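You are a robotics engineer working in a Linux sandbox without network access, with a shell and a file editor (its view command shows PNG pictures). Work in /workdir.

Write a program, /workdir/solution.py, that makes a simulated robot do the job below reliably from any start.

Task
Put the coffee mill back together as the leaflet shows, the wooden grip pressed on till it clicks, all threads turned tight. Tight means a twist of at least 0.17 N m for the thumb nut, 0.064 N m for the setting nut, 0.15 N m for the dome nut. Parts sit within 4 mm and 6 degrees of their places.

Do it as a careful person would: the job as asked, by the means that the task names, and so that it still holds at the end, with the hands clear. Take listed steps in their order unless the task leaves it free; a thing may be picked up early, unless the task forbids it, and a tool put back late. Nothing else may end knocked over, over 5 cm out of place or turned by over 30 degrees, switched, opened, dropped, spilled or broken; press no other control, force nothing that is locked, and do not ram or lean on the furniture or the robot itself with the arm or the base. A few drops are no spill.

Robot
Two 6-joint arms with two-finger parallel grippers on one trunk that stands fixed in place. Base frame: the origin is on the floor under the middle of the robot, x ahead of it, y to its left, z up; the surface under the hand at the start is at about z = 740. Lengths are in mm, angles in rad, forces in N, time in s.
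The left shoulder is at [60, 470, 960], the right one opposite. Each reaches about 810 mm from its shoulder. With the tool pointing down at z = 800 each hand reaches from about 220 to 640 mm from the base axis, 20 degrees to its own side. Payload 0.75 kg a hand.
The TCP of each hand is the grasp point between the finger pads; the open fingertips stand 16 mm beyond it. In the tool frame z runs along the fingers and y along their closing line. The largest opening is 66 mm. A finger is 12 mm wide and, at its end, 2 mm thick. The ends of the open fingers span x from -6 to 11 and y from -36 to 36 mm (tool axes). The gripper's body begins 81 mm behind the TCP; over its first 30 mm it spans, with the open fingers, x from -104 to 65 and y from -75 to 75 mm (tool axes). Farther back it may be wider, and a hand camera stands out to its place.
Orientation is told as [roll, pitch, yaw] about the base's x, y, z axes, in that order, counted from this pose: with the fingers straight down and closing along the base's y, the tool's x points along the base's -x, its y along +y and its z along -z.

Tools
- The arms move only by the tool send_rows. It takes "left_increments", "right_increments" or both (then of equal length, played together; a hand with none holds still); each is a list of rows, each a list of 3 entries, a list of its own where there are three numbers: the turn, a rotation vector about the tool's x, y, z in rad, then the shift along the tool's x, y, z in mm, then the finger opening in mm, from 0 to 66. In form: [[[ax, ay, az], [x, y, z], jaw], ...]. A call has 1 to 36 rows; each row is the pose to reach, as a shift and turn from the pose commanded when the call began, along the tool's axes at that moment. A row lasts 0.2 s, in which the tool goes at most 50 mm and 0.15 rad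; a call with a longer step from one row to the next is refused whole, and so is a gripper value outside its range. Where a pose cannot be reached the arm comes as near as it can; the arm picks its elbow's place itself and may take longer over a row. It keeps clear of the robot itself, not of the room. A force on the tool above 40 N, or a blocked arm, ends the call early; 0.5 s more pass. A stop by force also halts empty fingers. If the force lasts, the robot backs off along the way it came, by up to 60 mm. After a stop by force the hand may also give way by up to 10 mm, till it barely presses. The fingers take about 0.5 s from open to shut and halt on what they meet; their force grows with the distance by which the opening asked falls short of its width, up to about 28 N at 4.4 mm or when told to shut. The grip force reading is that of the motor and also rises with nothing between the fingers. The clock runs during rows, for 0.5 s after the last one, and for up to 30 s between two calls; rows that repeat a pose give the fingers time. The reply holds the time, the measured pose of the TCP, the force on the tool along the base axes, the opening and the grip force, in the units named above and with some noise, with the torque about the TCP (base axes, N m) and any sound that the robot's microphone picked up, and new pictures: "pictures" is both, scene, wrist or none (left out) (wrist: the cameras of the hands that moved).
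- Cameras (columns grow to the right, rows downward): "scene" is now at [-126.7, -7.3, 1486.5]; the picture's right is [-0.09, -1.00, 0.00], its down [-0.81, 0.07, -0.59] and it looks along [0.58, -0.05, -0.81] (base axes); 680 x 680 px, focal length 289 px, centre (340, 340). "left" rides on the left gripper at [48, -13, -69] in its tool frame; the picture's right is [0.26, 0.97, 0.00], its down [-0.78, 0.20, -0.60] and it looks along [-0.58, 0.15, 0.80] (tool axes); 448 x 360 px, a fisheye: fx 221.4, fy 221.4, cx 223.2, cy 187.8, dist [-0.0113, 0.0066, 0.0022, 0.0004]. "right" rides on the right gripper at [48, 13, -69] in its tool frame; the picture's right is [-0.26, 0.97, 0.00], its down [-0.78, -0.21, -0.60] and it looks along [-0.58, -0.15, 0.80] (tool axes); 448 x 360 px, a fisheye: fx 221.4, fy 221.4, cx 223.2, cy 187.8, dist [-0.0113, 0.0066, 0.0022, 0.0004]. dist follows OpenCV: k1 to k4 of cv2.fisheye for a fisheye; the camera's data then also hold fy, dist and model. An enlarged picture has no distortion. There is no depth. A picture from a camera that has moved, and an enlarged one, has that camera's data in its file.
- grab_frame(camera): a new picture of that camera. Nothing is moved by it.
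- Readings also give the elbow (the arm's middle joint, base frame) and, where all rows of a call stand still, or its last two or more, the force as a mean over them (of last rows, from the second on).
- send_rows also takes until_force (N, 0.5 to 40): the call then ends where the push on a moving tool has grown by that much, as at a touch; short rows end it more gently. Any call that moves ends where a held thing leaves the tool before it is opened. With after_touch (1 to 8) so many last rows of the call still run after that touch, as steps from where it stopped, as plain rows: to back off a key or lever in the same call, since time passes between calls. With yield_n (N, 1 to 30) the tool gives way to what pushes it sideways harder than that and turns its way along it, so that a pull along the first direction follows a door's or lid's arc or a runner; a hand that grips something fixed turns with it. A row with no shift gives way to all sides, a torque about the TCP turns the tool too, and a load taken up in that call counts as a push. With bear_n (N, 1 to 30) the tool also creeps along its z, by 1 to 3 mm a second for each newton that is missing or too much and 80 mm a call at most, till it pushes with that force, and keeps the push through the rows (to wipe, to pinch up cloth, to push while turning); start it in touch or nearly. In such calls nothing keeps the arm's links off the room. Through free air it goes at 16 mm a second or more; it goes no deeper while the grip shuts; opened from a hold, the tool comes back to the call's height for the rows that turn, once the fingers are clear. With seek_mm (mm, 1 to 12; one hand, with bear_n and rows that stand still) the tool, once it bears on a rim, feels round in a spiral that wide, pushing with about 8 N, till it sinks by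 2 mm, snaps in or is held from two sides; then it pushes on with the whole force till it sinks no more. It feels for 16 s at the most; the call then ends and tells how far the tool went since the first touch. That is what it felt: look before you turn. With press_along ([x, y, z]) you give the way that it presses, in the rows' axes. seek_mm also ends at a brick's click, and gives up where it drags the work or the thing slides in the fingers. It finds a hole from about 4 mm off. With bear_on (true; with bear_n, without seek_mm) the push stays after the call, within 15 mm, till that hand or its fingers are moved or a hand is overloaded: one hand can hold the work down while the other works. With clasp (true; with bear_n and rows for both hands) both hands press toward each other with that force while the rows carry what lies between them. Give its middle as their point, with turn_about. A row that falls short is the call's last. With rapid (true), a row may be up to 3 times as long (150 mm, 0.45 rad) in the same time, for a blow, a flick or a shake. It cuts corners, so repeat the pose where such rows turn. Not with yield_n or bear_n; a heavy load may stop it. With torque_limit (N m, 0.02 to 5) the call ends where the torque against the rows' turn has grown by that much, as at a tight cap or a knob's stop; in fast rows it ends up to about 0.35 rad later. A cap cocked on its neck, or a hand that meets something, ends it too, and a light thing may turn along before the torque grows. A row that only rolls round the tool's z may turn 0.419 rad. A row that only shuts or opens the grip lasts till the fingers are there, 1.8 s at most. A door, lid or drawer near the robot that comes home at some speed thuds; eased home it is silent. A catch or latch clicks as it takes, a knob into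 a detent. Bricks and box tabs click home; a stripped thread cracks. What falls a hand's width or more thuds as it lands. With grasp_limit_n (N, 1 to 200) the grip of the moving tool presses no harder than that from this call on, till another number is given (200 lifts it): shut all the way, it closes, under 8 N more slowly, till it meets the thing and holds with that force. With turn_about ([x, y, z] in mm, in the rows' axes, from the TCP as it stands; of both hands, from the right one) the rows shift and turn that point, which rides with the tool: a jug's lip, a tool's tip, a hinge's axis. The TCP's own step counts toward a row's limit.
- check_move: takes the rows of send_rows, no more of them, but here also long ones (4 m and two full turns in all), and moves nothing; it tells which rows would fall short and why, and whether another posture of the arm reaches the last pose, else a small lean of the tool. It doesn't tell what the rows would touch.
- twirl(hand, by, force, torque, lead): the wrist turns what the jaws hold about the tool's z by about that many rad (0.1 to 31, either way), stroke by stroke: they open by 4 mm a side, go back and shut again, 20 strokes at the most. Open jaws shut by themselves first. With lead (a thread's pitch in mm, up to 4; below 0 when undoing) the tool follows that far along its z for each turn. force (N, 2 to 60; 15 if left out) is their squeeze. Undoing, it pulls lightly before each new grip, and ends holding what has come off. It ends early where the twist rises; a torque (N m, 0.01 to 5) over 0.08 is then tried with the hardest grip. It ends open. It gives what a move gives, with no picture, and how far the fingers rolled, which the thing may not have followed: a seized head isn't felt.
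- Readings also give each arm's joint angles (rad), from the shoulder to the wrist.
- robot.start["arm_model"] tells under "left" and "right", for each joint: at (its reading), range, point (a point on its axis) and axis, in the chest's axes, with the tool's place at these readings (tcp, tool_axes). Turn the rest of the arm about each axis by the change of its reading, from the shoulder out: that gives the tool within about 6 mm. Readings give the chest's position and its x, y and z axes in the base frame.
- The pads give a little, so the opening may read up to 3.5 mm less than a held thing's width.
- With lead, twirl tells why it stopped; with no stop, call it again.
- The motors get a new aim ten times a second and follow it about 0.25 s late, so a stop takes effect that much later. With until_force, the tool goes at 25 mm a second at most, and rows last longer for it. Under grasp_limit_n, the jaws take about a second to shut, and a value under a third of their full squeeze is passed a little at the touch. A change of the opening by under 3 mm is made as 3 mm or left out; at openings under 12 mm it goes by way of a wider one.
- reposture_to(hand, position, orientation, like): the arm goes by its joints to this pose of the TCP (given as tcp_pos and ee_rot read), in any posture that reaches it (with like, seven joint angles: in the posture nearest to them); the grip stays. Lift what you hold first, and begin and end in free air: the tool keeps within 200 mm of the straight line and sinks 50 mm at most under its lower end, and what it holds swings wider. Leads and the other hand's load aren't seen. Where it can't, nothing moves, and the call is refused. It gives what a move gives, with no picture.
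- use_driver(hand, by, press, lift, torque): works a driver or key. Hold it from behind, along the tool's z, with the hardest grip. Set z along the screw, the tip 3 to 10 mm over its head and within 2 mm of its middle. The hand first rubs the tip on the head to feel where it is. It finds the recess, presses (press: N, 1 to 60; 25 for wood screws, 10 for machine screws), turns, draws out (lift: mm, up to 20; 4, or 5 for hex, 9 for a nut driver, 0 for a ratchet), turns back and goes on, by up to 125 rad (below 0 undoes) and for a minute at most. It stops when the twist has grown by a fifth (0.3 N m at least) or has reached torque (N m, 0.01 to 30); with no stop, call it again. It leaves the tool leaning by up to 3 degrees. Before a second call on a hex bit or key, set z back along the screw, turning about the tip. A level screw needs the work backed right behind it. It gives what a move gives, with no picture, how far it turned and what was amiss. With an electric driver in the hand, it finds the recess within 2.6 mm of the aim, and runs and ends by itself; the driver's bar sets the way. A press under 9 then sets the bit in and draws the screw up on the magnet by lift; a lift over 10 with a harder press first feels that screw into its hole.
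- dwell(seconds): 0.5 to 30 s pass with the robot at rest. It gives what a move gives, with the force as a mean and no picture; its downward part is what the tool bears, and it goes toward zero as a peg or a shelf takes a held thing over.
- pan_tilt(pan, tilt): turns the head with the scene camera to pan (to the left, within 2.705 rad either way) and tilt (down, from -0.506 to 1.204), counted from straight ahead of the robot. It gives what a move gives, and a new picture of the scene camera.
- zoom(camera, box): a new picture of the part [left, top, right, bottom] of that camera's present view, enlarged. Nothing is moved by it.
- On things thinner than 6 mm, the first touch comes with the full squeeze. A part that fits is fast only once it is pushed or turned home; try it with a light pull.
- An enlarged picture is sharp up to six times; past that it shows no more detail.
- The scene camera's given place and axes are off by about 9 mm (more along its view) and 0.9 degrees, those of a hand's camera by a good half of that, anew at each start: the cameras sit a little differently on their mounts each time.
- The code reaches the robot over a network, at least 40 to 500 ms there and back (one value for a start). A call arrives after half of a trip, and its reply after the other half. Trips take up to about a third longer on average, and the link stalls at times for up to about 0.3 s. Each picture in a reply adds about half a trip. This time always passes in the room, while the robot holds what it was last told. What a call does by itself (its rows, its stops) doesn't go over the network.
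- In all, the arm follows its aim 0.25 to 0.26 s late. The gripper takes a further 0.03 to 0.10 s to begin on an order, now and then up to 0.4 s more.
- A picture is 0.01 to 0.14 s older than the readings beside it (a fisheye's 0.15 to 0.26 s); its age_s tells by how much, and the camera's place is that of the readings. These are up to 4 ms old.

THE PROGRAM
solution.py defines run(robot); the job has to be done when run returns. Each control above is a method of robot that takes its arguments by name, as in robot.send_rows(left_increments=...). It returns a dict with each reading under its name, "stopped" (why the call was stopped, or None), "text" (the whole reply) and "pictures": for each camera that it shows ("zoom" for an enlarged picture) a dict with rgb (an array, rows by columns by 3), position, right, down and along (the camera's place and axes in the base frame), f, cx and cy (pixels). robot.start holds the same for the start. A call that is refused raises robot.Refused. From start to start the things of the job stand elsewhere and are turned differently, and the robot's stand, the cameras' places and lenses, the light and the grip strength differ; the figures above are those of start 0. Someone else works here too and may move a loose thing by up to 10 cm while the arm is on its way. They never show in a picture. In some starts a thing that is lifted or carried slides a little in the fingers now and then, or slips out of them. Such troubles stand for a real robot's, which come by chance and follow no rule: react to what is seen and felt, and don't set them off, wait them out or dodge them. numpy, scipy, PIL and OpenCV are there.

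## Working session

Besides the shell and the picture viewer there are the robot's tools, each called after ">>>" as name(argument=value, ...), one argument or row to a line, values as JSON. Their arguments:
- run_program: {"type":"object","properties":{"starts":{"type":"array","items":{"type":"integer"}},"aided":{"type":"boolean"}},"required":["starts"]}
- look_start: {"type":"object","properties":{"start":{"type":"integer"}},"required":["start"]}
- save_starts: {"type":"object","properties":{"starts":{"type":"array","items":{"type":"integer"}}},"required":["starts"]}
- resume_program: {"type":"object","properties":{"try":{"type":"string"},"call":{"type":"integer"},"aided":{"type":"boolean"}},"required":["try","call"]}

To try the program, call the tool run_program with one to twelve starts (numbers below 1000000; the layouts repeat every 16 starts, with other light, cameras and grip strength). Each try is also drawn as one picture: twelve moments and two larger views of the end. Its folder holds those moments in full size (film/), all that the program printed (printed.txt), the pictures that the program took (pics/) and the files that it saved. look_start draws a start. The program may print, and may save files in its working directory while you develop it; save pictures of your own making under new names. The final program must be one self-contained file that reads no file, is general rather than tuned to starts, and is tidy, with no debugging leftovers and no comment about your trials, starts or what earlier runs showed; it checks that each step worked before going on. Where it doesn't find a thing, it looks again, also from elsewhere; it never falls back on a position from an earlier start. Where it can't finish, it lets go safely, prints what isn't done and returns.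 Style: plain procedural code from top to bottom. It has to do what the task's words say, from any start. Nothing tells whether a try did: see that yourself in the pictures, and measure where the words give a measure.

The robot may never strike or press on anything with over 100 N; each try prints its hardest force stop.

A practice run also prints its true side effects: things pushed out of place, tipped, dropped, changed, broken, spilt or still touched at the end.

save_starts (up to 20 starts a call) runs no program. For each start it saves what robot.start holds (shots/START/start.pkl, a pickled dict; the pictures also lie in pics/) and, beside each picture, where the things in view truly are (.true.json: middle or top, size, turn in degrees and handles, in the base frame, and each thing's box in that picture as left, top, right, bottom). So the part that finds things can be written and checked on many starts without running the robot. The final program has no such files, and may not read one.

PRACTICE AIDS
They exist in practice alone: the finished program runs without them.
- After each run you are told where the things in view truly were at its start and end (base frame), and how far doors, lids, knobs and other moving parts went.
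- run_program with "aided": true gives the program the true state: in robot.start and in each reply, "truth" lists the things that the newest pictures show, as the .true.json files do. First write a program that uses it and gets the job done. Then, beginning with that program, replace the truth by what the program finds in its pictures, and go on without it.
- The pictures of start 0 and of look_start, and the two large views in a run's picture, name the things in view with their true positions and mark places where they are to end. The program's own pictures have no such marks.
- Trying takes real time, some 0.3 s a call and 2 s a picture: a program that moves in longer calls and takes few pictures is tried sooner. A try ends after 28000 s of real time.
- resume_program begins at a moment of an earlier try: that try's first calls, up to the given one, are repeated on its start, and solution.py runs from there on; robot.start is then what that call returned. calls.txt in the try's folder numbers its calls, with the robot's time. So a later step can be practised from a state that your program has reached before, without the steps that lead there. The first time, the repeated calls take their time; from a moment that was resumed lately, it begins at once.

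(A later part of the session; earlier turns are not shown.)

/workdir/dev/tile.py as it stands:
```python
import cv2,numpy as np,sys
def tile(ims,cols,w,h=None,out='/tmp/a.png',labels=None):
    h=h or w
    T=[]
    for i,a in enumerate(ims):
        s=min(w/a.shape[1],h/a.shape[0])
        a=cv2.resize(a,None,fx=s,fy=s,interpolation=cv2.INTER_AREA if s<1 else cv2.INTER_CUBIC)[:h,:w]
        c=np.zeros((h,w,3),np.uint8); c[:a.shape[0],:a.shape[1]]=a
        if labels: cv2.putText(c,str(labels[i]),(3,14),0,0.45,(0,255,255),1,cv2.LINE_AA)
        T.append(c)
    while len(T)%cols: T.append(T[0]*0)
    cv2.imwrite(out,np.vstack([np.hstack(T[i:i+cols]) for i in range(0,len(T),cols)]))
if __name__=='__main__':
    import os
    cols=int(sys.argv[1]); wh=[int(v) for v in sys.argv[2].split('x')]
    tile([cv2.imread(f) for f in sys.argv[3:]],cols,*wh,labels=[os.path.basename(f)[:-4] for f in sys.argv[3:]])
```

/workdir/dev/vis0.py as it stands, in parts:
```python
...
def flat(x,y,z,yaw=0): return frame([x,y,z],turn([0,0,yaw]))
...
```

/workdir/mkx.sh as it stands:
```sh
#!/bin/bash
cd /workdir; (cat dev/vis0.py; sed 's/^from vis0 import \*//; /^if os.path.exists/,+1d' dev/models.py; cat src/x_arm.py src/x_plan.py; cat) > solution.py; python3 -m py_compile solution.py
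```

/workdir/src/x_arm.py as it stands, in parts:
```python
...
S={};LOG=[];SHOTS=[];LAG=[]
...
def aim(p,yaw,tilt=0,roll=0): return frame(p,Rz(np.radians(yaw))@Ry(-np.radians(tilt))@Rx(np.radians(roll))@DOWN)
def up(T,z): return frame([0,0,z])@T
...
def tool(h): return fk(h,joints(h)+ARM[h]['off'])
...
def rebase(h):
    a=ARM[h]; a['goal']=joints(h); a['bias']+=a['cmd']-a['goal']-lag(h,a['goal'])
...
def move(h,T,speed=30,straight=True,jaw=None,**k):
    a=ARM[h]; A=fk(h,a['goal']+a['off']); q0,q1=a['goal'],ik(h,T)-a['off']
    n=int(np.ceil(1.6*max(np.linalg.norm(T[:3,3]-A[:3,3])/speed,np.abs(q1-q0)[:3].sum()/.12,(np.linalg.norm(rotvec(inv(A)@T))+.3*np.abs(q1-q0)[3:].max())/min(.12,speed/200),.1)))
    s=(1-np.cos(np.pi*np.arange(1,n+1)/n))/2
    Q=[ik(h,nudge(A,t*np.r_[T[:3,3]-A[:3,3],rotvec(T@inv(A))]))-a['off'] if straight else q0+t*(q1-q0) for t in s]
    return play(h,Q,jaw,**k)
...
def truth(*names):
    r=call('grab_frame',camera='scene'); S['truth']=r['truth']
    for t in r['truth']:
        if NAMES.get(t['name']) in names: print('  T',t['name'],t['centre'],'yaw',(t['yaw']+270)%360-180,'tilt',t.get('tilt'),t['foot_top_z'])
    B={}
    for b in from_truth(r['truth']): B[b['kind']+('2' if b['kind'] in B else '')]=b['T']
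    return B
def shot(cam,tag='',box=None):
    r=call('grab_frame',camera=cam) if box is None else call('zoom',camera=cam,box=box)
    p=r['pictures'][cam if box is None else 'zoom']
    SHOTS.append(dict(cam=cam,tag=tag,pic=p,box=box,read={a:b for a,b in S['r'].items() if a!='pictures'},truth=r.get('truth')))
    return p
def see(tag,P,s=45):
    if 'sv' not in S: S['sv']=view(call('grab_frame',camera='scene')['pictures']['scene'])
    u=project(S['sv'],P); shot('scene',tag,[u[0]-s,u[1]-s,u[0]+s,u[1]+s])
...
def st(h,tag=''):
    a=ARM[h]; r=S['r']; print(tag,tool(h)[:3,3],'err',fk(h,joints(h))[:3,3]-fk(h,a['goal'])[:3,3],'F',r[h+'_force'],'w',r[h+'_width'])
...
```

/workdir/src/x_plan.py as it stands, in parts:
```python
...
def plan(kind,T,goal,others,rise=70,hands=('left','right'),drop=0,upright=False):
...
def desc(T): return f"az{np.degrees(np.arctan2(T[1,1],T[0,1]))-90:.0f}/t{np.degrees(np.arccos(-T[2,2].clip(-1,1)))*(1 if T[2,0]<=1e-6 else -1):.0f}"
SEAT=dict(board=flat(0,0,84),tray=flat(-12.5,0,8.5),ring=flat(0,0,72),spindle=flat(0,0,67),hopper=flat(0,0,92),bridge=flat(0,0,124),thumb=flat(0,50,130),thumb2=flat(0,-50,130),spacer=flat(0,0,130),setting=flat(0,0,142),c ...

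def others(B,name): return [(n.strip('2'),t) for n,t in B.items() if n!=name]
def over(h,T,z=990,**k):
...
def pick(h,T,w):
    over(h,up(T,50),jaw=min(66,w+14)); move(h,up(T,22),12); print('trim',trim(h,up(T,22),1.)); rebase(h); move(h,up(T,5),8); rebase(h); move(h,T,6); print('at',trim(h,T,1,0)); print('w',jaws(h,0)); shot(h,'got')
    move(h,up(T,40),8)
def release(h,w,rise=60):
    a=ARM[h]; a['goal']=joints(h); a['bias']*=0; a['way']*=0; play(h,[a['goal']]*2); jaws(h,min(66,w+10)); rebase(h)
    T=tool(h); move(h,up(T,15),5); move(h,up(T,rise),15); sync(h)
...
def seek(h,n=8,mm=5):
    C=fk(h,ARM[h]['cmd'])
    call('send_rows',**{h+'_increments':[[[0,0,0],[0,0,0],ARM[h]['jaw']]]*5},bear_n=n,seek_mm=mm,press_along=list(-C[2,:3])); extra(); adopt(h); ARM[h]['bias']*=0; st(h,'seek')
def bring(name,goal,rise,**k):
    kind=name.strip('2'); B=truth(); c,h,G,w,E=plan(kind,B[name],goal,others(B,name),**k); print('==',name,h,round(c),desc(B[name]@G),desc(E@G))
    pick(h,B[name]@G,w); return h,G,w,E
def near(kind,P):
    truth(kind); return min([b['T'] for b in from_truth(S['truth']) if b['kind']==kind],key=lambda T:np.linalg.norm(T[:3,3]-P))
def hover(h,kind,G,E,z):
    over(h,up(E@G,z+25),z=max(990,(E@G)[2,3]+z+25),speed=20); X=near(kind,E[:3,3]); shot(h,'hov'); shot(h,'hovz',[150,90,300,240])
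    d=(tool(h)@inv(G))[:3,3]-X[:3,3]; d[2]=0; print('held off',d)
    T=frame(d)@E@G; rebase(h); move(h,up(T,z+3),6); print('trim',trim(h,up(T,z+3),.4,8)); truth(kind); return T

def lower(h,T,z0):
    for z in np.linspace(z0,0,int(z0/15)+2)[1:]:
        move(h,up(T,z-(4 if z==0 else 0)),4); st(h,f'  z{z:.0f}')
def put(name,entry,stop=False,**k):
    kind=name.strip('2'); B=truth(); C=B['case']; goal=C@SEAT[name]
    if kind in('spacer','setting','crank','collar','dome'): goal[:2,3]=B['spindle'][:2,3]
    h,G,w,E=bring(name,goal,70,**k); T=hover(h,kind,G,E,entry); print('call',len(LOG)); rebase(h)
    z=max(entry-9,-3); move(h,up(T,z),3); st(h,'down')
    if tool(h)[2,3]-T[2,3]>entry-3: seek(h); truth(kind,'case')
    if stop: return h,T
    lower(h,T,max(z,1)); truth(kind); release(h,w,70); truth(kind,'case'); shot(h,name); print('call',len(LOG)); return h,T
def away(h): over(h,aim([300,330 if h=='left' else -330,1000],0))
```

```bash
cd /workdir && cat dev/vis0.py dev/models.py dev/ba.py
```

```text
import numpy as np, cv2
from scipy.spatial.transform import Rotation as Ro
from scipy.spatial import ConvexHull
def frame(p=(0,0,0),R=np.eye(3)):
    T=np.eye(4); T[:3,:3]=R; T[:3,3]=p; return T
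def turn(v): return cv2.Rodrigues(np.array(v,float))[0]
def flat(x,y,z,yaw=0): return frame([x,y,z],turn([0,0,yaw]))
def apply(T,X): return np.asarray(X,float)@T[:3,:3].T+T[:3,3]
inv=np.linalg.inv
def unit(v): return v/(np.linalg.norm(v,axis=-1,keepdims=True)+1e-12)
def lathe(profile,n=32,at=(0,0),phase=0):
    a=2*np.pi*(np.arange(n)+phase)/n
    V=np.array([[at[0]+r*np.cos(t),at[1]+r*np.sin(t),z] for r,z in profile for t in a])
    F=[]
    for i in range(len(profile)-1):
        for j in range(n):
            p,q=i*n+j,i*n+(j+1)%n
            if profile[i][0]: F.append((p,q,q+n))
            if profile[i+1][0]: F.append((p,q+n,p+n))
    return V,np.array(F)
BOXF=np.array([(0,1,3),(0,3,2),(4,6,7),(4,7,5),(0,4,5),(0,5,1),(2,3,7),(2,7,6),(0,2,6),(0,6,4),(1,5,7),(1,7,3)])
def box(x0,x1,y0,y1,z0,z1):
    return np.array([[x,y,z] for x in sorted((x0,x1)) for y in sorted((y0,y1)) for z in (z0,z1)],float),BOXF
def hull(V):
    V=np.array(V,float); h=ConvexHull(V); F=h.simplices.copy()
    n=np.cross(V[F[:,1]]-V[F[:,0]],V[F[:,2]]-V[F[:,0]])
    bad=(n*h.equations[:,:3]).sum(1)<0; F[bad]=F[bad,::-1]
    return V,F
def hole(r,z,at=(0,0),n=24): return lathe([(r+.05,z+.02),(r,z+.02),(r,z-1)],n,at)
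def mesh(*solids):
    V=np.vstack([s[0] for s in solids]); o=np.cumsum([0]+[len(s[0]) for s in solids])
    F=np.vstack([s[1]+k for s,k in zip(solids,o)])
    N=unit(np.cross(V[F[:,1]]-V[F[:,0]],V[F[:,2]]-V[F[:,0]]))
    side={(f[i],f[i-2]):k for k,f in enumerate(F.tolist()) for i in range(3)}
    E=np.array([(a,b,k,side[b,a]) for (a,b),k in side.items() if a<b and (b,a) in side])
    c=(N[E[:,2]]*N[E[:,3]]).sum(1)
    return dict(V=V,F=F,N=N,E=E[c<0.9999],sharp=c[c<0.9999]<0.6)
def view(pic):
    T=frame(pic['position'],Ro.from_matrix(np.array([pic['right'],pic['down'],pic['along']]).T).as_matrix())
    im=cv2.GaussianBlur(pic['rgb'].astype(np.float32),(0,0),0.9); lev=cv2.blur(cv2.blur(im,(21,21)),(21,21))+25
    g=np.dstack([cv2.Sobel(im,cv2.CV_32F,1,0,scale=1/8)/lev,cv2.Sobel(im,cv2.CV_32F,0,1,scale=1/8)/lev])
    return dict(T=T,f=pic['f'],c=np.array([pic['cx'],pic['cy']])-0.5,dist=pic.get('dist'),rgb=pic['rgb'],gx=g[...,:3].copy(),gy=g[...,3:].copy())
def pixel(v,P):
    if v['dist'] is None: return v['f']*P[...,:2]/np.maximum(P[...,2:],1e-3)+v['c']
    r=np.hypot(P[...,0],P[...,1])+1e-9; t=np.arctan2(r,P[...,2]); k=v['dist']; t2=t*t
    return v['f']*(t*(1+t2*(k[0]+t2*(k[1]+t2*(k[2]+t2*k[3]))))/r)[...,None]*P[...,:2]+v['c']
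def project(v,X): return pixel(v,apply(inv(v['T']),X))
def ray(v,uv):
    d=(np.array(uv,float)-v['c'])/v['f']
    if v['dist'] is None: P=np.concatenate([d,np.ones_like(d[...,:1])],-1)
    else:
        r=np.linalg.norm(d,axis=-1,keepdims=True)+1e-9; t=r; k=v['dist']
        for _ in range(6): t2=t*t; t=r/(1+t2*(k[0]+t2*(k[1]+t2*(k[2]+t2*k[3]))))
        P=np.concatenate([d/r*np.sin(t),np.cos(t)],-1)
    return unit(P)@v['T'][:3,:3].T
def onplane(v,uv,z):
    d=ray(v,uv); p=v['T'][:3,3]; return p+d*((z-p[2])/d[...,2:])
def edges(v,bodies,spacing=4):
    """-> per body (edge idx, t)"""
    C=inv(v['T']); tri=[]; out=[]; H,W=v['rgb'].shape[:2]
    for b in bodies:
        m=b['mesh']; T=C@b['T']; V=apply(T,m['V'])
        front=((m['N']@T[:3,:3].T)*V[m['F'][:,0]]).sum(1)<0
        E=m['E']; f1,f2=front[E[:,2]],front[E[:,3]]
        k=np.flatnonzero((f1!=f2)|(m['sharp']&f1))
        A,B=V[E[k,0]],V[E[k,1]]
        L=np.linalg.norm(unit(A)-unit(B),axis=1)*v['f']; cum=np.r_[0,np.cumsum(L)]
        s=np.arange(spacing/2,cum[-1],spacing); i=np.searchsorted(cum,s)-1; t=((s-cum[i])/L[i])[:,None]
        P=A[i]+t*(B[i]-A[i]); u=pixel(v,P)
        ok=(u>4).all(1)&(u<[W-5,H-5]).all(1)&(unit(P)[:,2]>0.5)
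        out.append([E[k[i[ok]],:2],t[ok],P[ok]])
        tri.append(V[m['F'][front]])
    for tr in tri:
        tr=tr[np.abs(np.linalg.det(tr))>1e-3]
        if not len(tr): continue
        d=unit(tr.reshape(-1,3)); mid=unit(d.mean(0)); cone=(d@mid).min()
        M=inv(tr).astype(np.float32)
        for o in out:
            near=np.flatnonzero(unit(o[2])@mid>=cone)
            if not len(near): continue
            P=o[2][near]; P=(P-0.7*unit(P)).astype(np.float32)
            a,b,c=(P@M[:,:,i].T for i in range(3))
            keep=np.ones(len(o[2]),bool); keep[near[((a>0)&(b>0)&(c>0)&(a+b+c>1)).any(1)]]=False
            o[:]=[x[keep] for x in o]
    return out
def peaks(v,u,n,reach,K=3):
    s=np.arange(-reach-1,reach+1.01,0.5)
    tg=n[:,::-1]*[1,-1]; g=0; gt=0
    for o in (-1.5,0,1.5):
        P=((u+o*tg)[:,None]+s[:,None]*n[:,None]).astype(np.float32)
        gx,gy=(cv2.remap(v[k],P,None,cv2.INTER_CUBIC) for k in('gx','gy'))
        g=g+gx*n[:,None,:1]+gy*n[:,None,1:]; gt=gt+gx*tg[:,None,:1]+gy*tg[:,None,1:]
    g=np.linalg.norm(g,axis=2)/3; gt=np.linalg.norm(gt,axis=2)[:,1:-1]/3
    a,b,c=g[:,:-2],g[:,1:-1],g[:,2:]
    w=((b>a)&(b>=c))*b*b/(b*b+0.04**2+4*gt*gt)
    d=s[1:-1]+0.25*(a-c)/np.minimum(a-2*b+c,-1e-9)
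    k=np.argsort(-w,axis=1)[:,:K]
    w=np.take_along_axis(w,k,1)
    return np.where(w>0,np.take_along_axis(d,k,1),0),np.where(w>0.12,w,0)
def draw(v,bodies,scale=1,col=(0,255,0),spacing=4):
    im=cv2.resize(v['rgb'][:,:,::-1],None,fx=scale,fy=scale,interpolation=cv2.INTER_CUBIC)
    for e,t,P in edges(v,bodies,spacing):
        for u in (pixel(v,P)+.5)*scale-.5: im[int(round(u[1])),int(round(u[0]))]=col
    return im
def nudge(T,x):
    return frame(T[:3,3]+x[:3],turn(x[3:])@T[:3,:3])
from vis0 import *
import json,os
D0=dict(
 case=dict(b=64.3,bh=8.5,w=56.8,d=56.8,sw=42.5,fw=48.9,h=84,sl=30.2,sh=45.8,pw=17.3,pz=67,pt=6,sy=50,sr=3,st=144,th=128,br=1.5),
 tray=dict(w=28.4,x1=61.4,x0=-38.7,h=31.3,t=3.8,fx=-45.5,fw=28.8,fh=33.3,fl=3.7,kz=17.7,kr=7.8,k0=-62.6,k1=-55.5),
 board=dict(w=62,h=8,r=20.9,sy=50,sr=3.9),
 ring=dict(R=26,r=20.1,ri=15.3,h0=20,h=25),
 spindle=dict(R=14,h0=7,r1=7.1,h1=28,r=4,th=76,h=113,rt=3),
 hopper=dict(r0=30.4,h0=7,R=43.1,h=31.7,Ri=39.9,ri=27.3),
 bridge=dict(l=61,w=9,h=6,r=4.5,sy=50,sr=3.75),
 crank=dict(R=9.6,h=14,r=4.4,L=80,w=5.4,t=5.2,pr=7.9,ph=5.3,pin=3.1,H=22),
 spacer=dict(R=8,h=12,r=4.5),collar=dict(R=9,h=8,r=4.5),
 thumb=dict(R=12.5,h=13,r=3.3),setting=dict(R=17,h=10,r=4.3),
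 dome=dict(R=12.6,h=11,r=9.5,H=19.3),
 grip=dict(r=9,h0=21,R=14,h1=23.2,h2=31.7,r3=13,h3=33.5,r4=9,H=37),
 rest=dict(l=42.4,y0=21,y1=29,h=10,w=5.8,h2=4),
 finger=dict(t1=9,t2=-1.3,tt=1.16,ax=1.47,az=-4.56,at=9,b1=25.4,b1t=25.1,b1x=18.4,i1=12.3,b2=-20.2,i2=-10,b2t=24.4,b2x=-20.7,y=0,lean=5.2,z=15.74))
if os.path.exists('/workdir/dev/dims.json'):
    for k,v in json.load(open('/workdir/dev/dims.json')).items(): D0[k].update({a:b for a,b in v.items() if a in D0[k]})
def tube(R,r,h,n=32,at=(0,0),phase=0): return lathe([(r,0),(R,0),(R,h),(r,h),(r,0)],n,at,phase)
def finger(t1,t2,tt,ax,az,at,b1,b1t,b1x,i1,b2,i2,b2t,b2x,y,lean,z,sg=1):
    V=np.array([(t1,0,z),(t2,0,z),(b2,lean,-36),(i2,lean,-36),(ax,lean*(16-az)/52,az),(i1,lean,-36),(b1,lean,-36),
       (t1,tt,z),(t2,tt,z),(b2x,b2t,-36),(i2,b2t,-36),(ax,at,az),(i1,b1t,-36),(b1x,b1t,-36)],float)+[0,y,0]
    F=[(0,4,1),(1,4,3),(1,3,2),(0,5,4),(0,6,5)]
    F+=[(a+7,c+7,b+7) for a,b,c in F]+[f for i in range(7) for f in((i,(i+1)%7,(i+1)%7+7),(i,(i+1)%7+7,i+7))]
    F=np.array(F)
    return V*[1,sg,1],F[:,::-1] if sg>0 else F
def solids(kind,d):
    g=type('g',(),d)
    if kind=='case':
        s=[hull([(a*(g.b-i),b*(g.b-i),z) for a in(-1,1) for b in(-1,1) for i,z in((0,0.5),(g.br*.3,g.bh-.4))]),box(-g.pw,g.pw,-g.sw,g.sw,g.pz-g.pt,g.pz),box(-g.d,-g.fw,-g.sw,g.sw,g.sh,g.h),box(g.d,g.fw,-g.sw,g.sw,g.bh,g.h)]
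        for k in(-1,1):
            s+=[box(-g.d,g.d,k*g.sw,k*g.w,g.bh,g.h),box(-g.d,g.fw,k*g.sl,k*g.sw,g.bh,g.sh),lathe([(g.sr,g.h),(g.sr,g.st-1),(g.sr-.8,g.st),(0,g.st)],12,(0,k*g.sy))]
        return s
    if kind=='tray':
        V,F=lathe([(3,-g.fx),(3,-g.k1-1.5),(g.kr,-g.k1),(g.kr,-g.k0-3),(4,-g.k0),(0,-g.k0)],16)
        return [box(g.fx,g.x0,-g.fw,g.fw,0,g.fh),box(g.x0,g.x1,g.w-g.t,g.w,0,g.h),box(g.x0,g.x1,-g.w+g.t,-g.w,0,g.h),box(g.x1-g.t,g.x1,-g.w+g.t,g.w-g.t,0,g.h),box(g.x0,g.x1-g.t,-g.w+g.t,g.w-g.t,0,g.fl),(V[:,[2,1,0]]*[-1,1,1]+[0,0,g.kz],F)]
    if kind=='board': return [box(-g.w,g.w,-g.w,g.w,0,g.h),hole(g.r,g.h,n=40),hole(g.sr,g.h,(0,g.sy)),hole(g.sr,g.h,(0,-g.sy))]
    if kind=='bridge': return [box(-g.w,g.w,-g.l,g.l,0,g.h),hole(g.r,g.h),hole(g.sr,g.h,(0,g.sy)),hole(g.sr,g.h,(0,-g.sy))]
    if kind=='ring': return [lathe([(g.ri,0),(g.r,0),(g.r,g.h0),(g.R,g.h0),(g.R,g.h),(g.ri,g.h),(g.ri,0)],40)]
    if kind=='spindle': return [lathe([(0,0),(g.R,0),(g.R,g.h0),(g.r1,g.h1),(g.r,g.h1),(g.r,g.h-1.2),(g.rt,g.h),(0,g.h)],24)]
    if kind=='hopper': return [lathe([(g.ri,0),(g.r0,0),(g.r0,g.h0),(g.R,g.h),(g.Ri,g.h),(g.ri,g.h0),(g.ri,0)],48)]
    if kind=='crank': return [tube(g.R,g.r,g.h),box(-g.w,g.w,-g.L+5,-8,0,g.t),lathe([(0,0),(g.pr,0),(g.pr,g.ph),(g.pin,g.ph),(g.pin,g.H),(0,g.H)],20,(0,-g.L))]
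    if kind in('spacer','collar'): return [tube(g.R,g.r,g.h)]
    if kind=='thumb': return [lathe([(0,0),(g.R,0),(g.R,g.h),(0,g.h)],12),hole(g.r,g.h)]
    if kind=='setting': return [lathe([(0,0),(g.R,0),(g.R,g.h),(0,g.h)],10),hole(g.r,g.h)]
    if kind=='dome': return [lathe([(0,0),(g.R,0),(g.R,g.h),(0,g.h)],8),lathe([(g.r+.05,g.h+.02)]+[(g.r*np.cos(a),g.h+.02+(g.H-g.h)*np.sin(a)) for a in np.radians([0,20,40,60,75])]+[(0,g.H)],24)]
    if kind=='grip': return [lathe([(0,0),(g.r,0),(g.r,g.h0),(g.R-1.5,g.h0+1),(g.R,g.h1),(g.R-.3,g.h2),(g.r3,g.h3),(g.r4,g.H-.4),(0,g.H)])]
    if kind=='rest': return [box(-g.l,g.l,k*g.y0,k*g.y1,0,g.h) for k in(-1,1)]+[box(-g.w,g.w,-g.y0,g.y0,0,g.h2)]
    if kind=='finger': return [finger(**d)]
    if kind=='finger-': return [finger(**d,sg=-1)]
def build(kind,D=D0,grad=False):
    d=D[kind.strip('-')]; m=mesh(*solids(kind,d))
    if kind.startswith('finger'):
        keep=[tuple(e[:2]) in[(0,1),(1,2),(3,4),(4,5),(0,6),(7,13),(8,9),(7,8)] for e in m['E'].tolist()]; m['E']=m['E'][keep]; m['sharp']=m['sharp'][keep]
    if grad: m['dV']={k:(np.vstack([s[0] for s in solids(kind,{**d,k:d[k]+.01})])-m['V'])/.01 for k in d}
    return m
NAMES={'mill case':'case','grounds tray':'tray','top board':'board','burr ring':'ring','burr spindle':'spindle','red hopper':'hopper','iron bridge':'bridge','white spacer':'spacer','mill crank':'crank','brass collar':'collar','thumb nut':'thumb','setting nut':'setting','dome nut':'dome','wooden grip':'grip','bridge rest':'rest'}
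def from_truth(truth):
    B=[]
    for t in truth:
        if t['name'] not in NAMES: continue
        k=NAMES[t['name']]; T=flat(*t['centre'][:2],t['foot_top_z'][0],np.radians(t['yaw']+90))
        if k=='crank': T=T@flat(0,39,0)
        if k=='bridge' and not any(x['name']=='bridge rest' for x in truth): B.append(dict(kind='rest',T=T@flat(-27,0,-10)))
        B.append(dict(kind=k,T=T))
    return B
def shade(sg):
    rings=[[(-3,-1,17),(11,-1,17),(-3,3,17),(11,3,17)],[(-19,3,-27),(24,3,-27),(-19,23,-27),(19,23,-27)],[(-28,5,-50),(36,5,-50),(-28,31,-50),(34,31,-50)],[(-28,6,-80),(32,6,-80),(-28,33,-80),(32,33,-80)]]
    return mesh(*[hull(np.array(a+b)*[1,sg,1]) for a,b in zip(rings,rings[1:])])
from models import *
import scipy.sparse as sp, scipy.sparse.linalg as spl
def ent(T,sd,**k): return dict(T=T.copy(),T0=T.copy(),sd=np.r_[sd[:3],np.radians(sd[3:])]+1e-6,**k)
def offset(e): return np.r_[e['T'][:3,3]-e['T0'][:3,3],Ro.from_matrix(e['T'][:3,:3]@e['T0'][:3,:3].T).as_rotvec()]
def ba(shots,reaches,dims=(),fixed=(),D=D0,say=False,spacing=4):
    """shot: dict(v, rig, off, items=[(kind, ent or None, offT)], shade=[(mesh,T rel rig)])"""
    ents=list({id(e):e for s in shots for e in [s['rig']]+[i[1] for i in s['items']]}.values()); col={id(e):6*i for i,e in enumerate(ents)}
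    keys=[(k,a) for k in dims for a in D[k] if (k,a) not in fixed]; dc={k:6*len(ents)+i for i,k in enumerate(keys)}; n=6*len(ents)+len(keys)
    kinds={i[0] for s in shots for i in s['items']}
    M=None
    for reach in reaches:
        if M is None or dims: M={k:(build(k,D,k.strip('-') in dims) if dims else MESH[k]) for k in kinds}
        I=[];Jc=[];Val=[];Dd=[];W=[];row=0;tag=[]
        for si,s in enumerate(shots):
            v=s['v']; v['T']=s['rig']['T']@s['off']
            B=[dict(mesh=M[k],T=e['T']@o) for k,e,o in s['items']]+[dict(mesh=m,T=s['rig']['T']@o) for m,o in s.get('shade',[])]
            s['B']=B
            for (k,e,o),b,(E,t,P) in zip(s['items'],B,edges(v,B,spacing)):
                if not len(P): continue
                Rc=v['T'][:3,:3]; V=b['mesh']['V']; u=pixel(v,P)
                tg=unit(pixel(v,P+.01*unit(V[E[:,1]]-V[E[:,0]])@b['T'][:3,:3].T@Rc)-u); nn=tg[:,::-1]*[1,-1]
                d,w=peaks(v,u,nn,reach*max(1,(v['f']/400)**.5))
                G=np.stack([((pixel(v,P+.01*Rc[i])-u)*nn).sum(1)/.01 for i in range(3)],1); X=apply(v['T'],P)
                J=[G,np.cross(X-e['T'][:3,3],G),-G,-np.cross(X-s['rig']['T'][:3,3],G)]
                c=list(range(col[id(e)],col[id(e)]+6))+list(range(col[id(s['rig'])],col[id(s['rig'])]+6))
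                for a,dV in b['mesh'].get('dV',{}).items():
                    if (k.strip('-'),a) in dc: J.append((((dV[E[:,0]]*(1-t)+dV[E[:,1]]*t)@b['T'][:3,:3].T)*G).sum(1)[:,None]); c.append(dc[k.strip('-'),a])
                J=np.hstack(J); I.append(np.repeat(np.arange(row,row+len(J)),len(c))); Jc.append(np.tile(c,len(J))); Val.append(J.ravel()); Dd.append(d); W.append(w); row+=len(J); tag+=[si]*len(J)
        if not row:
            for s in shots: s["ok"]=s["n"]=0
            return
        J=sp.csr_matrix((np.concatenate(Val),(np.concatenate(I),np.concatenate(Jc))),shape=(row,n)); J.eliminate_zeros(); d=np.vstack(Dd); w=np.vstack(W)
        pi=np.r_[np.concatenate([1/e['sd']**2 for e in ents]),np.ones(len(keys))]; x0=np.r_[np.concatenate([offset(e) for e in ents]),np.zeros(len(keys))]
        x=np.zeros(n)
        for sg in np.geomspace(max(reach/2,.7),max(reach/6,.5),6):
            r=d-(J@x)[:,None]; p=w*np.exp(-r*r/(2*sg*sg)); p/=p.sum(1,keepdims=True)+.15
            k=0.25/sg**2
            H=(J.T@J.multiply(k*p.sum(1)[:,None])).toarray()+np.diag(pi)
            x=np.linalg.solve(H,J.T@(k*(p*d).sum(1))-pi*x0)
        for e in ents: e['T']=nudge(e['T'],x[col[id(e)]:][:6])
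        for k in keys: D[k[0]][k[1]]=float(D[k[0]][k[1]]+x[dc[k]])
        ok=((np.abs(d-(J@x)[:,None])<.8)&(w>0)).any(1); tag=np.array(tag)
        for si,s in enumerate(shots): s['ok']=ok[tag==si].mean() if (tag==si).any() else 0; s['n']=(tag==si).sum()
        if say: print(reach,row,ok.mean().round(3))
    return H,col
MESH={k:build(k) for k in list(D0)+['finger-']}
def channels(v,blur):
    gx,gy=v['gx'],v['gy']; a,b,c=(gx*gx).sum(2),(gx*gy).sum(2),(gy*gy).sum(2); m=a+c
    return np.stack([cv2.GaussianBlur(((a*np.cos(t)**2+2*b*np.cos(t)*np.sin(t)+c*np.sin(t)**2)/(m+1e-9))**4*m/(m+.04**2),(0,0),blur) for t in np.arange(8)*np.pi/8])
def coarse(s,span=10,step=.6,roll=6):
    v=s['v']; v['T']=s['rig']['T']@s['off']
    B=[dict(mesh=MESH[k],T=e['T']@o) for k,e,o in s['items']]+[dict(mesh=m,T=s['rig']['T']@o) for m,o in s.get('shade',[])]
    Ps=[];K=[]
    for it,b,(E,t,P) in zip(s['items'],B,edges(v,B,5)):
        V=b['mesh']['V']; tg=pixel(v,P+.01*unit(V[E[:,1]]-V[E[:,0]])@b['T'][:3,:3].T@v['T'][:3,:3])-pixel(v,P)
        Ps.append(P); K.append(np.round(np.arctan2(tg[:,0],-tg[:,1])/np.pi*8).astype(int)%8)
    P=np.vstack(Ps); K=np.concatenate(K); C=channels(v,np.radians(step)*v['f']*.5); C-=np.stack([cv2.GaussianBlur(c,(0,0),6) for c in C]); H,W=C.shape[1:]
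    g=np.radians(np.arange(-span,span+.01,step)); cand=np.array([(a,b,c) for a in g for b in g for c in np.radians(np.arange(-roll,roll+.01,step*2.5))])
    Rs=Ro.from_rotvec(cand).as_matrix().astype(np.float32); sc=[]
    P=P[::max(1,len(P)//400)].astype(np.float32);K=K[::max(1,len(K)//400)]
    for R in np.array_split(Rs,10):
        u=np.round(pixel(v,P@R)).astype(int); sc.append(C[K,u[...,1].clip(0,H-1),u[...,0].clip(0,W-1)].mean(1))
    R=Rs[np.concatenate(sc).argmax()].astype(float)
    s['rig']['T']=v['T']@frame(R=Ro.from_matrix(R).as_matrix())@inv(s['off'])
def savedims(): json.dump(D0,open('/workdir/dev/dims.json','w'))
def showdims(ks):
    for k in ks: print(k,' '.join(f'{a}={b:.2f}' for a,b in D0[k].items()))
```

```bash
cd /workdir && sed -n '/^def main/,$p' solution.py; cat dev/fit2.py dev/fit4.py dev/err2.py dev/sh.py; ls runs/015_start9; tail -30 runs/015_start9/printed.txt
```

```text
def main():
    h='left'; T=tool(h); lower(h,up(T,-51),51); truth('board'); release(h,41.6,70); truth('board','case'); away(h)
    put('ring',20,drop=4.5); put('spindle',30); put('hopper',6); put('bridge',56); away('right'); see('x',[265,0,850],50)
from ba import *
from base0 import pose
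import pickle,time
from tile import tile
np.set_printoptions(precision=2,suppress=True,linewidth=200)
shots=[];MT={}
tool=ent(np.eye(4),[0]*6)
for run in [f'007_start{s}' for s in [0,1,2,3,4,6,10,13]]+['004_start9','008_start9']:
    S,L=pickle.load(open(f'../runs/{run}/data.pkl','rb'))
    for h in ['right','left']:
        Z=[x for x in S if x['tag'] in('jawz','jaw','sidew') and x['cam']==h][:6]
        if not Z: continue
        rig=ent(inv(frame(*pose(h,Z[0]['read'])))@view(Z[0]['pic'])['T'],[5,5,5,.5,.5,.5])
        sh=[dict(v=view(x['pic']),rig=rig,off=np.eye(4),items=[('finger',tool,flat(0,x['read'][h+'_width']/2,0)),('finger-',tool,flat(0,-x['read'][h+'_width']/2,0))]) for x in Z]
        g=np.arange(-16,16.1,1.); cand=np.array(np.meshgrid(g,g,g*1.4)).reshape(3,-1).T.astype(np.float32); sc=0
        for s in sh[::2]:
            v=s['v']; v['T']=rig['T']; B=[dict(mesh=MESH[k],T=o) for k,e,o in s['items']]; C=channels(v,1.5)
            for b,(E,t,P) in zip(B,edges(v,B,14)):
                V=b['mesh']['V']; tg=pixel(v,P+.01*unit(V[E[:,1]]-V[E[:,0]])@v['T'][:3,:3])-pixel(v,P); K=np.round(np.arctan2(tg[:,0],-tg[:,1])/np.pi*8).astype(int)%8
                u=np.round(pixel(v,P.astype(np.float32)-cand[:,None])).astype(int); sc=sc+C[K,u[...,1].clip(0,359),u[...,0].clip(0,447)].sum(1)
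        rig['T']=rig['T']@frame(cand[sc.argmax()])
        ba(sh,[6,4]); shots+=sh; MT[run[4:],h]=rig
ba(shots,[8,6,6,4,4,3,3,2,2],['finger'],say=True,fixed=[('finger','t1')]); showdims(['finger'])
for k,r in MT.items(): print(k,offset(r)*[1,1,1,57.3,57.3,57.3],offset(r)[:3]@r['T'][:3,:3])
print(np.mean([offset(r) for r in MT.values()],0)*[1,1,1,57.3,57.3,57.3],np.std([offset(r) for r in MT.values()],0)*[1,1,1,57.3,57.3,57.3])
pickle.dump(MT,open('mounts.pkl','wb')); savedims()
def dr(s):
    v=dict(s['v']); v['rgb']=(255*(v['rgb']/255.)**0.6).astype('uint8'); return draw(v,s['B'],1.15,spacing=3)
tile([dr(shots[i]) for i in(1,3,5,19,21,22)],3,515)
from ba import *
from base0 import pose
import pickle,time
from tile import tile
np.set_printoptions(precision=2,suppress=True,linewidth=200)
W=pickle.load(open('world.pkl','rb')); MT=pickle.load(open('mounts.pkl','rb'))
SH={1:shade(1),-1:shade(-1)}
OUT=[]
for run in ['008_start9','005_start9']+list(W)[1:]:
    S,L=pickle.load(open(f'../runs/{run}/data.pkl','rb'))
    B,srig=W[run if run in W else '008_start9']; items=[(b['kind'],b,np.eye(4)) for b in B]
    shots=[dict(v=view(x['pic']),rig=srig,off=np.eye(4),items=items) for x in S if x['tag']=='tile']; cal=[]
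    for x in S:
        if x['tag'] not in('cal','part'): continue
        h=x['cam']; w=x['read'][h+'_width']/2
        if x['tag']=='cal': rig=ent(frame(*pose(h,x['read'])),[10,10,10,4,4,4])
        s=dict(v=view(x['pic']),rig=rig,off=MT[run[4:],h]['T'],items=items,shade=[(SH[k],flat(0,k*w,0)) for k in SH],x=x)
        if x['tag']=='cal':
            coarse(s,8,.7,5)
            Bf=[(k,ent(b['T'],[0]*6),o) for k,b,o in items]; s['items']=Bf; ba([s],[6,4,3,2]); s['items']=items; cal.append(s)
        shots.append(s)
    if run=='008_start9':
        ks=[k for k in D0 if k!='finger']
        ba(shots,[5,4,3,3,2,2,2],ks,say=False,fixed=[('case','br')]); showdims(ks); savedims()
        for k in ks: MESH[k]=build(k)
        tile([draw(s['v'],s['B'],1.15,spacing=3) for s in [cal[0],cal[3],cal[9]]+[[s for s in shots if s.get('x',{}).get('tag')=='part'][i] for i in(13,23,36)]],3,515)
    elif run!='005_start9': ba(shots,[2,2])
    print(run,np.array([s['ok'] for s in cal]).round(1)[:24]); 
    for s in cal: OUT.append(dict(run=run,h=s['x']['cam'],read=s['x']['read'],T=s['rig']['T'],T0=s['rig']['T0'],ok=s['ok'],n=s['n']))
pickle.dump(OUT,open('cal.pkl','wb')); pickle.dump(W,open('world.pkl','wb'))
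exec(open('err.py').read().split("if __name__")[0])
import collections
from scipy.optimize import least_squares
def myq(h,read):
    q=np.delete(read[h+'_joint angles'],2)+[0,.196,-.196,0,0,0]
    return q*[-1,1,1,-1,1,-1] if h=='left' else q
def chain(h,q):
    R0=Rz(q[0]);A=R0@Ry(q[1]); B=A@Ry(q[2]); C=B@Rz(q[3]); D=C@Ry(q[4]); E=D@Rz(q[5])
    s=SHOULDER[h]; e=s+UPPER*A[:,2]; w=e+FORE*B[:,2]; t=w+HAND*E[:,2]
    return np.array([s,s,e,w,w,w]),np.array([[0,0,1],R0[:,1],A[:,1],B[:,2],C[:,1],D[:,2]]),t,E
def grav(h,q):
    P,Z,t,E=chain(h,q)
    ms=[(0.8,(P[1]+P[2])/2,2),(0.9,(P[2]+P[3])/2,3),(0.9,P[3]+E@[-20,0,85],6)]
    return np.array([sum(Z[j]@np.cross(c-P[j],[0,0,-9.81*m])/1000 for m,c,n in ms if j<n) for j in range(6)])
G=collections.defaultdict(list)
for o in O:
    if o['ok']>.62:
        o['q']=myq(o['h'],o['read']); G[o['run'][4:],o['h']].append(o)
def design(o,use):
    P,Z,t,E=chain(o['h'],o['q']); J=np.hstack([np.cross(Z,t-P),Z]).T; g=grav(o['h'],o['q'])
    cols=[J]
    if 'g' in use: cols.append((J*g)[:,1:5])
    if 's' in use: cols.append((J*np.tanh(g/.05))[:,3:5])
    if 'r' in use: cols.append(np.vstack([np.zeros((3,2)),E[:,:2]]))
    if 't' in use: cols.append(np.vstack([E*57.3,np.zeros((3,3))]))
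    if 'b' in use: cols.append(np.vstack([np.eye(3)*57.3,np.zeros((3,3))]))
    if 'B' in use: cols.append(np.hstack([np.cross(np.eye(3)[:2],t-P[0]),np.eye(3)[:2]]).T)
    if 'k' in use: cols.append(J*(o['q']-[0,.4,1.2,0,1.5,0]))
    return np.hstack(cols)
Wt=np.array([1,1,1,150,150,150.])
if __name__=='__main__':
 for use in ['','r','rt','g','grt','grtb','gsrtb','grtbB','grtbk','gsrtbBk']:
  print('==',use)
  out=[]
  for k,L in G.items():
    A=np.vstack([design(o,use)*Wt[:,None] for o in L]); b=np.concatenate([np.r_[o['dp'],np.radians(o['dw'])]*Wt for o in L])
    x=np.linalg.solve(A.T@A+np.eye(A.shape[1])*200,A.T@b); r=((b-A@x).reshape(-1,6)/Wt)*[1,1,1,57.3,57.3,57.3]
    out.append(r)
    if k[0]=='start9' or use=='grt': print(k,r.std(0),np.degrees(x).round(1))
  print(np.vstack(out).std(0))
import pickle,sys,glob,numpy as np
from tile import tile
run=sorted(glob.glob('/workdir/runs/*'))[-1] if len(sys.argv)<2 or sys.argv[1]=='-' else glob.glob('/workdir/runs/'+sys.argv[1]+'*')[0]
S=pickle.load(open(run+'/data.pkl','rb'))[0]
if len(sys.argv)>2: S=eval('S['+sys.argv[2]+']') if ':' in sys.argv[2] else [S[int(i)] for i in sys.argv[2].split(',')]
tile([(255*(x['pic']['rgb'][:,:,::-1]/255.)**.7).astype('uint8') for x in S],min(len(S),3 if len(S)<7 else 4),448 if len(S)<7 else 380,labels=[f"{i} {x['tag']}" for i,x in enumerate(S)])
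calls.txt
data.pkl
film
film.png
pics
printed.txt
solution.py
  T red hopper [266.0, 4.0, 861.0] yaw 64.0 tilt 2 [843.0, 878.0]
call 117
down [270.4 -36.4 862.4] err [-0.3  1.   2.3] F [1.0, 1.0, 2.1] w 2.3
  z0 [270.2 -37.  861.6] err [-0.6  0.4  2.5] F [0.2, 0.6, 1.6] w 2.3
  T red hopper [265.0, 4.0, 852.0] yaw 65.0 tilt 2 [834.0, 869.0]
  T mill case [267.0, 3.0, 812.0] yaw 91.0 tilt 0 [740.0, 884.0]
  T red hopper [266.0, 9.0, 849.0] yaw 63.0 tilt 0 [833.0, 865.0]
call 127
== bridge right 67 az-258/t0 az1/t0
trim (5, array([-0.3,  0.5, -4.1,  0.3, -0.2, -0. ]))
at (0, array([ 0.8,  0.3,  1.4,  0.3, -0.4,  0. ]))
w 17.5
  T iron bridge [264.0, 4.0, 945.0] yaw -90.0 tilt 1 [941.0, 949.0]
held off [ 3.5 -0.3  0. ]
trim (1, array([ 0.2, -0.2,  1.6,  0.1, -0. ,  0.2]))
  T iron bridge [268.0, 3.0, 929.0] yaw -89.0 tilt 1 [925.0, 933.0]
call 153
down [271.8   4.3 935.1] err [ 1.3  1.6 11.1] F [-0.3, -1.1, 10.5] w 17.5
    ['t: 372.5', 'the right tool went since the first touch: [-2.4, -4.1, 0.1]', 'stops so far: 1']
seek [269.7   0.1 935.3] err [0. 0. 0.] F [3.2, 4.9, 8.3] w 17.5
  T mill case [267.0, 3.0, 812.0] yaw 91.0 tilt 0 [740.0, 884.0]
  T iron bridge [266.0, 1.0, 926.0] yaw -90.0 tilt 2 [923.0, 930.0]
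  z35 [269.    5.8 934.6] err [-1.5  3.2 22.3] F [-0.8, -4.3, 17.7] w 17.5
  z24 [269.4   7.1 916.7] err [-1.1  4.4 16.2] F [1.6, 3.7, 8.9] w 12.5
  z12 [270.4  10.5 910.9] err [-0.2  7.9 22.1] F [2.1, 3.6, 20.1] w 10.6
  z0 [271.1  11.  900.2] err [ 0.5  8.4 27.1] F [1.8, 1.9, 21.0] w 8.4
  T iron bridge [267.0, 6.0, 919.0] yaw -89.0 tilt 99 [908.0, 930.0]
  T mill case [267.0, 3.0, 812.0] yaw 91.0 tilt 0 [740.0, 884.0]
  T iron bridge [272.0, -54.0, 836.0] yaw -82.0 tilt 180 [833.0, 839.0]
call 168
```

```bash
cd /workdir && cat runs/014_start9/calls.txt | tail -30; sed -n '/^def main/,$p' runs/014_start9/solution.py; head -40 runs/015_start9/printed.txt; head -30 runs/015_start9/calls.txt
```

```text
36 72.7 s grab_frame
37 80.8 s send_rows
38 83.6 s send_rows
39 85.0 s send_rows
40 86.2 s send_rows
41 87.3 s send_rows
42 89.0 s send_rows
43 89.1 s grab_frame
44 91.6 s send_rows
45 91.7 s grab_frame
46 94.3 s send_rows
47 102.2 s send_rows
48 103.8 s send_rows
49 103.9 s grab_frame
50 104.1 s grab_frame
51 104.2 s zoom
52 106.1 s send_rows
53 106.9 s send_rows
54 107.7 s send_rows
55 108.7 s send_rows
56 109.6 s send_rows
57 110.4 s send_rows
58 111.3 s send_rows
59 111.4 s grab_frame
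60 113.3 s send_rows
61 113.4 s grab_frame
62 113.5 s grab_frame
63 113.8 s zoom
64 114.0 s zoom
65 114.1 s zoom
def main():
    park('left'); park('right'); call('pan_tilt',pan=-0.06,tilt=0.87)
    h,G,w,E=bring('case',flat(262,0,740,np.pi/2),70); st(h); truth('case'); T=fk(h,ARM[h]['goal']+ARM[h]['off'])
    rebase(h); move(h,up(T,20),10); st(h); truth('case'); rebase(h); print(ARM[h]['bias']*1000)
    move(h,up(frame([40,0,0])@E@G,70),15); st(h); rebase(h); move(h,up(E@G,50),10); rebase(h); move(h,up(E@G,20),10); rebase(h); print(ARM[h]['bias']*1000);truth('case')
    move(h,up(E@G,-12),5); st(h); truth('case'); release(h,w,90); truth('case'); over(h,aim([300,-330,1000],0))
    C=truth()['case']; print('call',len(LOG))
    h,G,w,E=bring('board',C@SEAT['board'],70); truth('board')
    T=hover(h,'board',G,E,60); print('call',len(LOG)); rebase(h)
    move(h,up(T,48),3); st(h,'down'); truth('board'); see('b',C[:3,3]+[0,0,100],60)
    if tool(h)[2,3]-T[2,3]>54: seek(h); truth('board','case')
    see('b',C[:3,3]+[0,0,100],60); see('rest',[643,123,740],30)
  z38 [308.6   7.2 888.7] err [ 0.7 -0.8  4.9] F [0.4, 2.3, 8.5] w 39.9
  z26 [310.1   4.1 887.1] err [ 2.2 -3.9 16.1] F [-2.8, 7.9, 18.1] w 39.9
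  z13 [312.2   0.4 885.3] err [ 4.2 -7.6 27. ] F [-3.6, 9.7, 24.8] w 40.3
  z0 [308.5   5.9 843. ] err [ 0.6 -2.1  1.5] F [0.9, -1.8, 2.4] w 39.9
  T top board [266.0, 3.0, 839.0] yaw -89.0 tilt 8 [824.0, 853.0]
  T mill case [267.0, 3.0, 812.0] yaw 91.0 tilt 0 [740.0, 884.0]
  T top board [266.0, 3.0, 829.0] yaw -89.0 tilt 0 [825.0, 833.0]
== ring right 94 az-216/t-24 az1/t-24
trim (0, array([-0.4,  0.5,  0. ,  0.1, -0.2,  0.1]))
at (0, array([-0.3,  0.4, -0.3,  0.2, -0.1, -0.2]))
w 0.0
  T burr ring [611.0, -102.0, 752.0] yaw -20.0 tilt 0 [740.0, 765.0]
held off [-343.   104.3    0. ]
trim (1, array([ 0. , -0. ,  2. ,  0.1,  0. , -0.1]))
  T burr ring [611.0, -102.0, 752.0] yaw -20.0 tilt 0 [740.0, 765.0]
call 39
down [-74.5 107.5 859.2] err [-0.3  0.1 -0.1] F [0.3, 1.8, 2.1] w 0.0
REACH ["right hand out of reach, approached as far as the arm can: row 4 (row 4: the arm would meet the robot's body; short by 6.0 mm and 0.0 rad)"]
  z0 [-74.9 105.9 850.2] err [-0.6 -1.3  5.9] F [0.3, -1.2, 0.6] w 0.0
  T burr ring [611.0, -102.0, 752.0] yaw -20.0 tilt 0 [740.0, 765.0]
  T mill case [267.0, 3.0, 812.0] yaw 91.0 tilt 0 [740.0, 884.0]
  T burr ring [611.0, -102.0, 752.0] yaw -20.0 tilt 0 [740.0, 765.0]
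call 49
== spindle right 16 az24/t0 az61/t0
trim (0, array([ 0. , -0. , -1.3, -0.1, -0.1,  0. ]))
at (0, array([-0.4,  1. ,  0.3,  0.5, -0.1,  0.1]))
w 6.5
  T burr spindle [267.0, 2.0, 923.0] yaw 1.0 tilt 0 [866.0, 979.0]
held off [ 1.2 -1.   0. ]
trim (8, array([-0.4, -0.6, -5.5, -0.8,  0.4,  0. ]))
  T burr spindle [266.0, 3.0, 895.0] yaw 1.0 tilt 1 [839.0, 952.0]
call 77
down [268.3   3.5 930. ] err [0.1 1.5 3.9] F [2.7, 8.0, -0.7] w 6.5
  z10 [268.    2.4 918.4] err [-0.3  0.4  2.8] F [-0.8, -0.7, -0.2] w 6.5
  z0 [268.7   3.4 905.2] err [0.4 1.4 4.2] F [0.6, 0.6, 0.1] w 6.5
  T burr spindle [267.0, 6.0, 868.0] yaw 1.0 tilt 1 [811.0, 925.0]
  T mill case [267.0, 3.0, 812.0] yaw 91.0 tilt 0 [740.0, 884.0]
  T burr spindle [267.0, 7.0, 867.0] yaw 1.0 tilt 0 [810.0, 923.0]
call 88
== hopper right 34 az-61/t27 az1/t27
1 0.8 s reposture_to
2 1.6 s reposture_to
3 6.8 s send_rows
4 13.1 s send_rows
5 14.2 s pan_tilt
6 14.4 s grab_frame
7 22.2 s send_rows
8 24.0 s send_rows
9 25.4 s send_rows
10 26.8 s send_rows
11 27.9 s send_rows
12 29.1 s send_rows
13 29.2 s grab_frame
14 31.6 s send_rows
15 31.8 s grab_frame
16 34.1 s send_rows
17 34.2 s grab_frame
18 42.1 s send_rows
19 43.9 s send_rows
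20 46.0 s send_rows
21 47.6 s send_rows
22 47.7 s grab_frame
23 50.8 s send_rows
24 50.9 s grab_frame
25 51.9 s send_rows
26 53.2 s send_rows
27 55.2 s send_rows
28 57.4 s send_rows
29 58.2 s reposture_to
30 58.3 s grab_frame
```

View /workdir/start0/pics/000_scene.png

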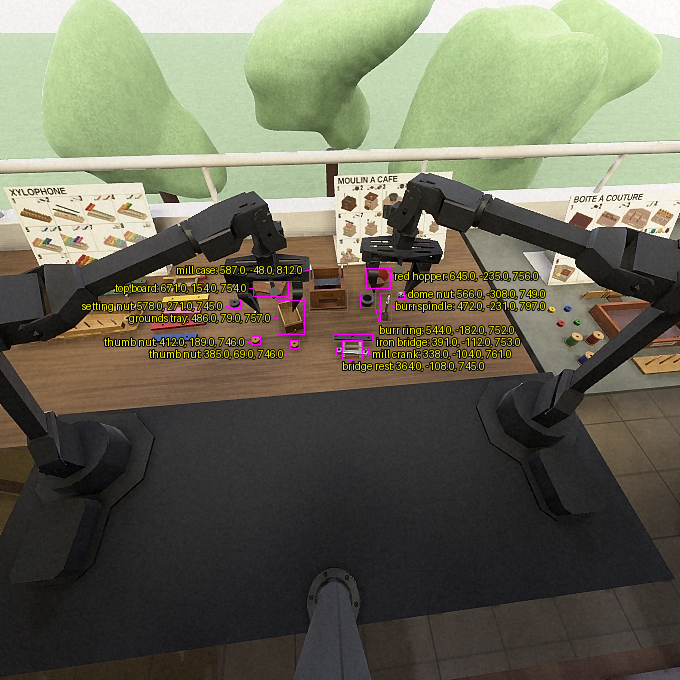

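```bash
cd /workdir && sed -n 64,90p runs/015_start9/calls.txt; cat runs/015_start9/calls.txt | wc -l
```

```text
64 114.0 s zoom
65 114.1 s zoom
66 115.0 s reposture_to
67 115.8 s reposture_to
68 117.7 s send_rows
69 119.5 s send_rows
70 121.4 s send_rows
71 123.4 s send_rows
72 123.5 s grab_frame
73 124.6 s send_rows
74 125.8 s send_rows
75 127.4 s send_rows
76 129.2 s send_rows
77 130.1 s reposture_to
78 130.2 s grab_frame
79 131.9 s send_rows
80 138.1 s send_rows
81 138.9 s send_rows
82 139.0 s grab_frame
83 139.2 s grab_frame
84 147.5 s send_rows
85 149.8 s send_rows
86 152.2 s send_rows
87 153.6 s send_rows
88 155.0 s send_rows
89 156.0 s send_rows
90 157.4 s send_rows
237
```

```bash
cd /workdir && python3 - <<'E'
s=open('src/x_plan.py').read()
a=s.index("def bring("); b=s.index("def near(")
s=s[:a]+'''def bring(name,goal,rise,**k):
    kind=name.strip('2')
    for i in range(3):
        B=truth(); c,h,G,w,E=plan(kind,B[name],goal,others(B,name),**k); print('==',name,h,round(c),desc(B[name]@G),desc(E@G))
        pick(h,B[name]@G,w)
        if S['r'][h+'_width']>w-4 and S['r'][h+'_width']>1: return h,G,w,E
'''+s[b:]
a=s.index("def lower(")
s=s[:a]+'''def lower(h,T,z0):
    for z in np.linspace(z0,-3,int(z0/8)+2)[1:]:
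        move(h,up(T,z),4); st(h,f'  z{z:.0f}')
        if tool(h)[2,3]-T[2,3]-z>7: print('BLOCKED'); return False
    return True
def goal_of(name):
    kind=name.strip('2'); B=truth(); C=B['case']; goal=C@SEAT[name]
    if kind in('spacer','setting','crank','collar','dome'): goal[:2,3]=B['spindle'][:2,3]
    return goal
def put(name,entry,stop=False,goal=None,**k):
    kind=name.strip('2'); goal=goal_of(name) if goal is None else goal
    h,G,w,E=bring(name,goal,70,**k); T=hover(h,kind,G,E,entry); print('call',len(LOG)); rebase(h)
    if stop: return h,T
    z=max(entry-9,-3); move(h,up(T,z),3); st(h,'down')
    if tool(h)[2,3]-T[2,3]>entry-3: seek(h); truth(kind,'case')
    ok=lower(h,T,max(z,1)); truth(kind)
    if not ok and tool(h)[2,3]-T[2,3]>entry-4: raise SystemExit
    release(h,w,70); truth(kind,'case'); shot(h,name); print('call',len(LOG)); return h,T
def away(h): over(h,aim([300,330 if h=='left' else -330,1000],0))
'''
s=s.replace("board=flat(0,0,84)","board=flat(0,0,85)").replace("ring=flat(0,0,72),spindle=flat(0,0,67),hopper=flat(0,0,92),bridge=flat(0,0,124),thumb=flat(0,50,130),thumb2=flat(0,-50,130),spacer=flat(0,0,130),setting=flat(0,0,142),crank=flat(0,0,152,-np.pi/4),collar=flat(0,0,166),dome=flat(0,0,174),grip=flat(-56.6,-56.6,157)","ring=flat(0,0,73),spindle=flat(0,0,70),hopper=flat(0,0,93),bridge=flat(0,0,125),thumb=flat(0,50,131),thumb2=flat(0,-50,131),spacer=flat(0,0,131),setting=flat(0,0,143),crank=flat(0,0,153,-np.pi/4),collar=flat(0,0,167),dome=flat(0,0,175),grip=flat(-56.6,-56.6,158)")
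open('src/x_plan.py','w').write(s)
E
./mkx.sh <<'E'
def main():
    put('ring',20,drop=4.5); put('spindle',30); put('hopper',6); put('bridge',58); away('right'); see('x',[265,0,850],50)
E
```

```text
(no output)
```

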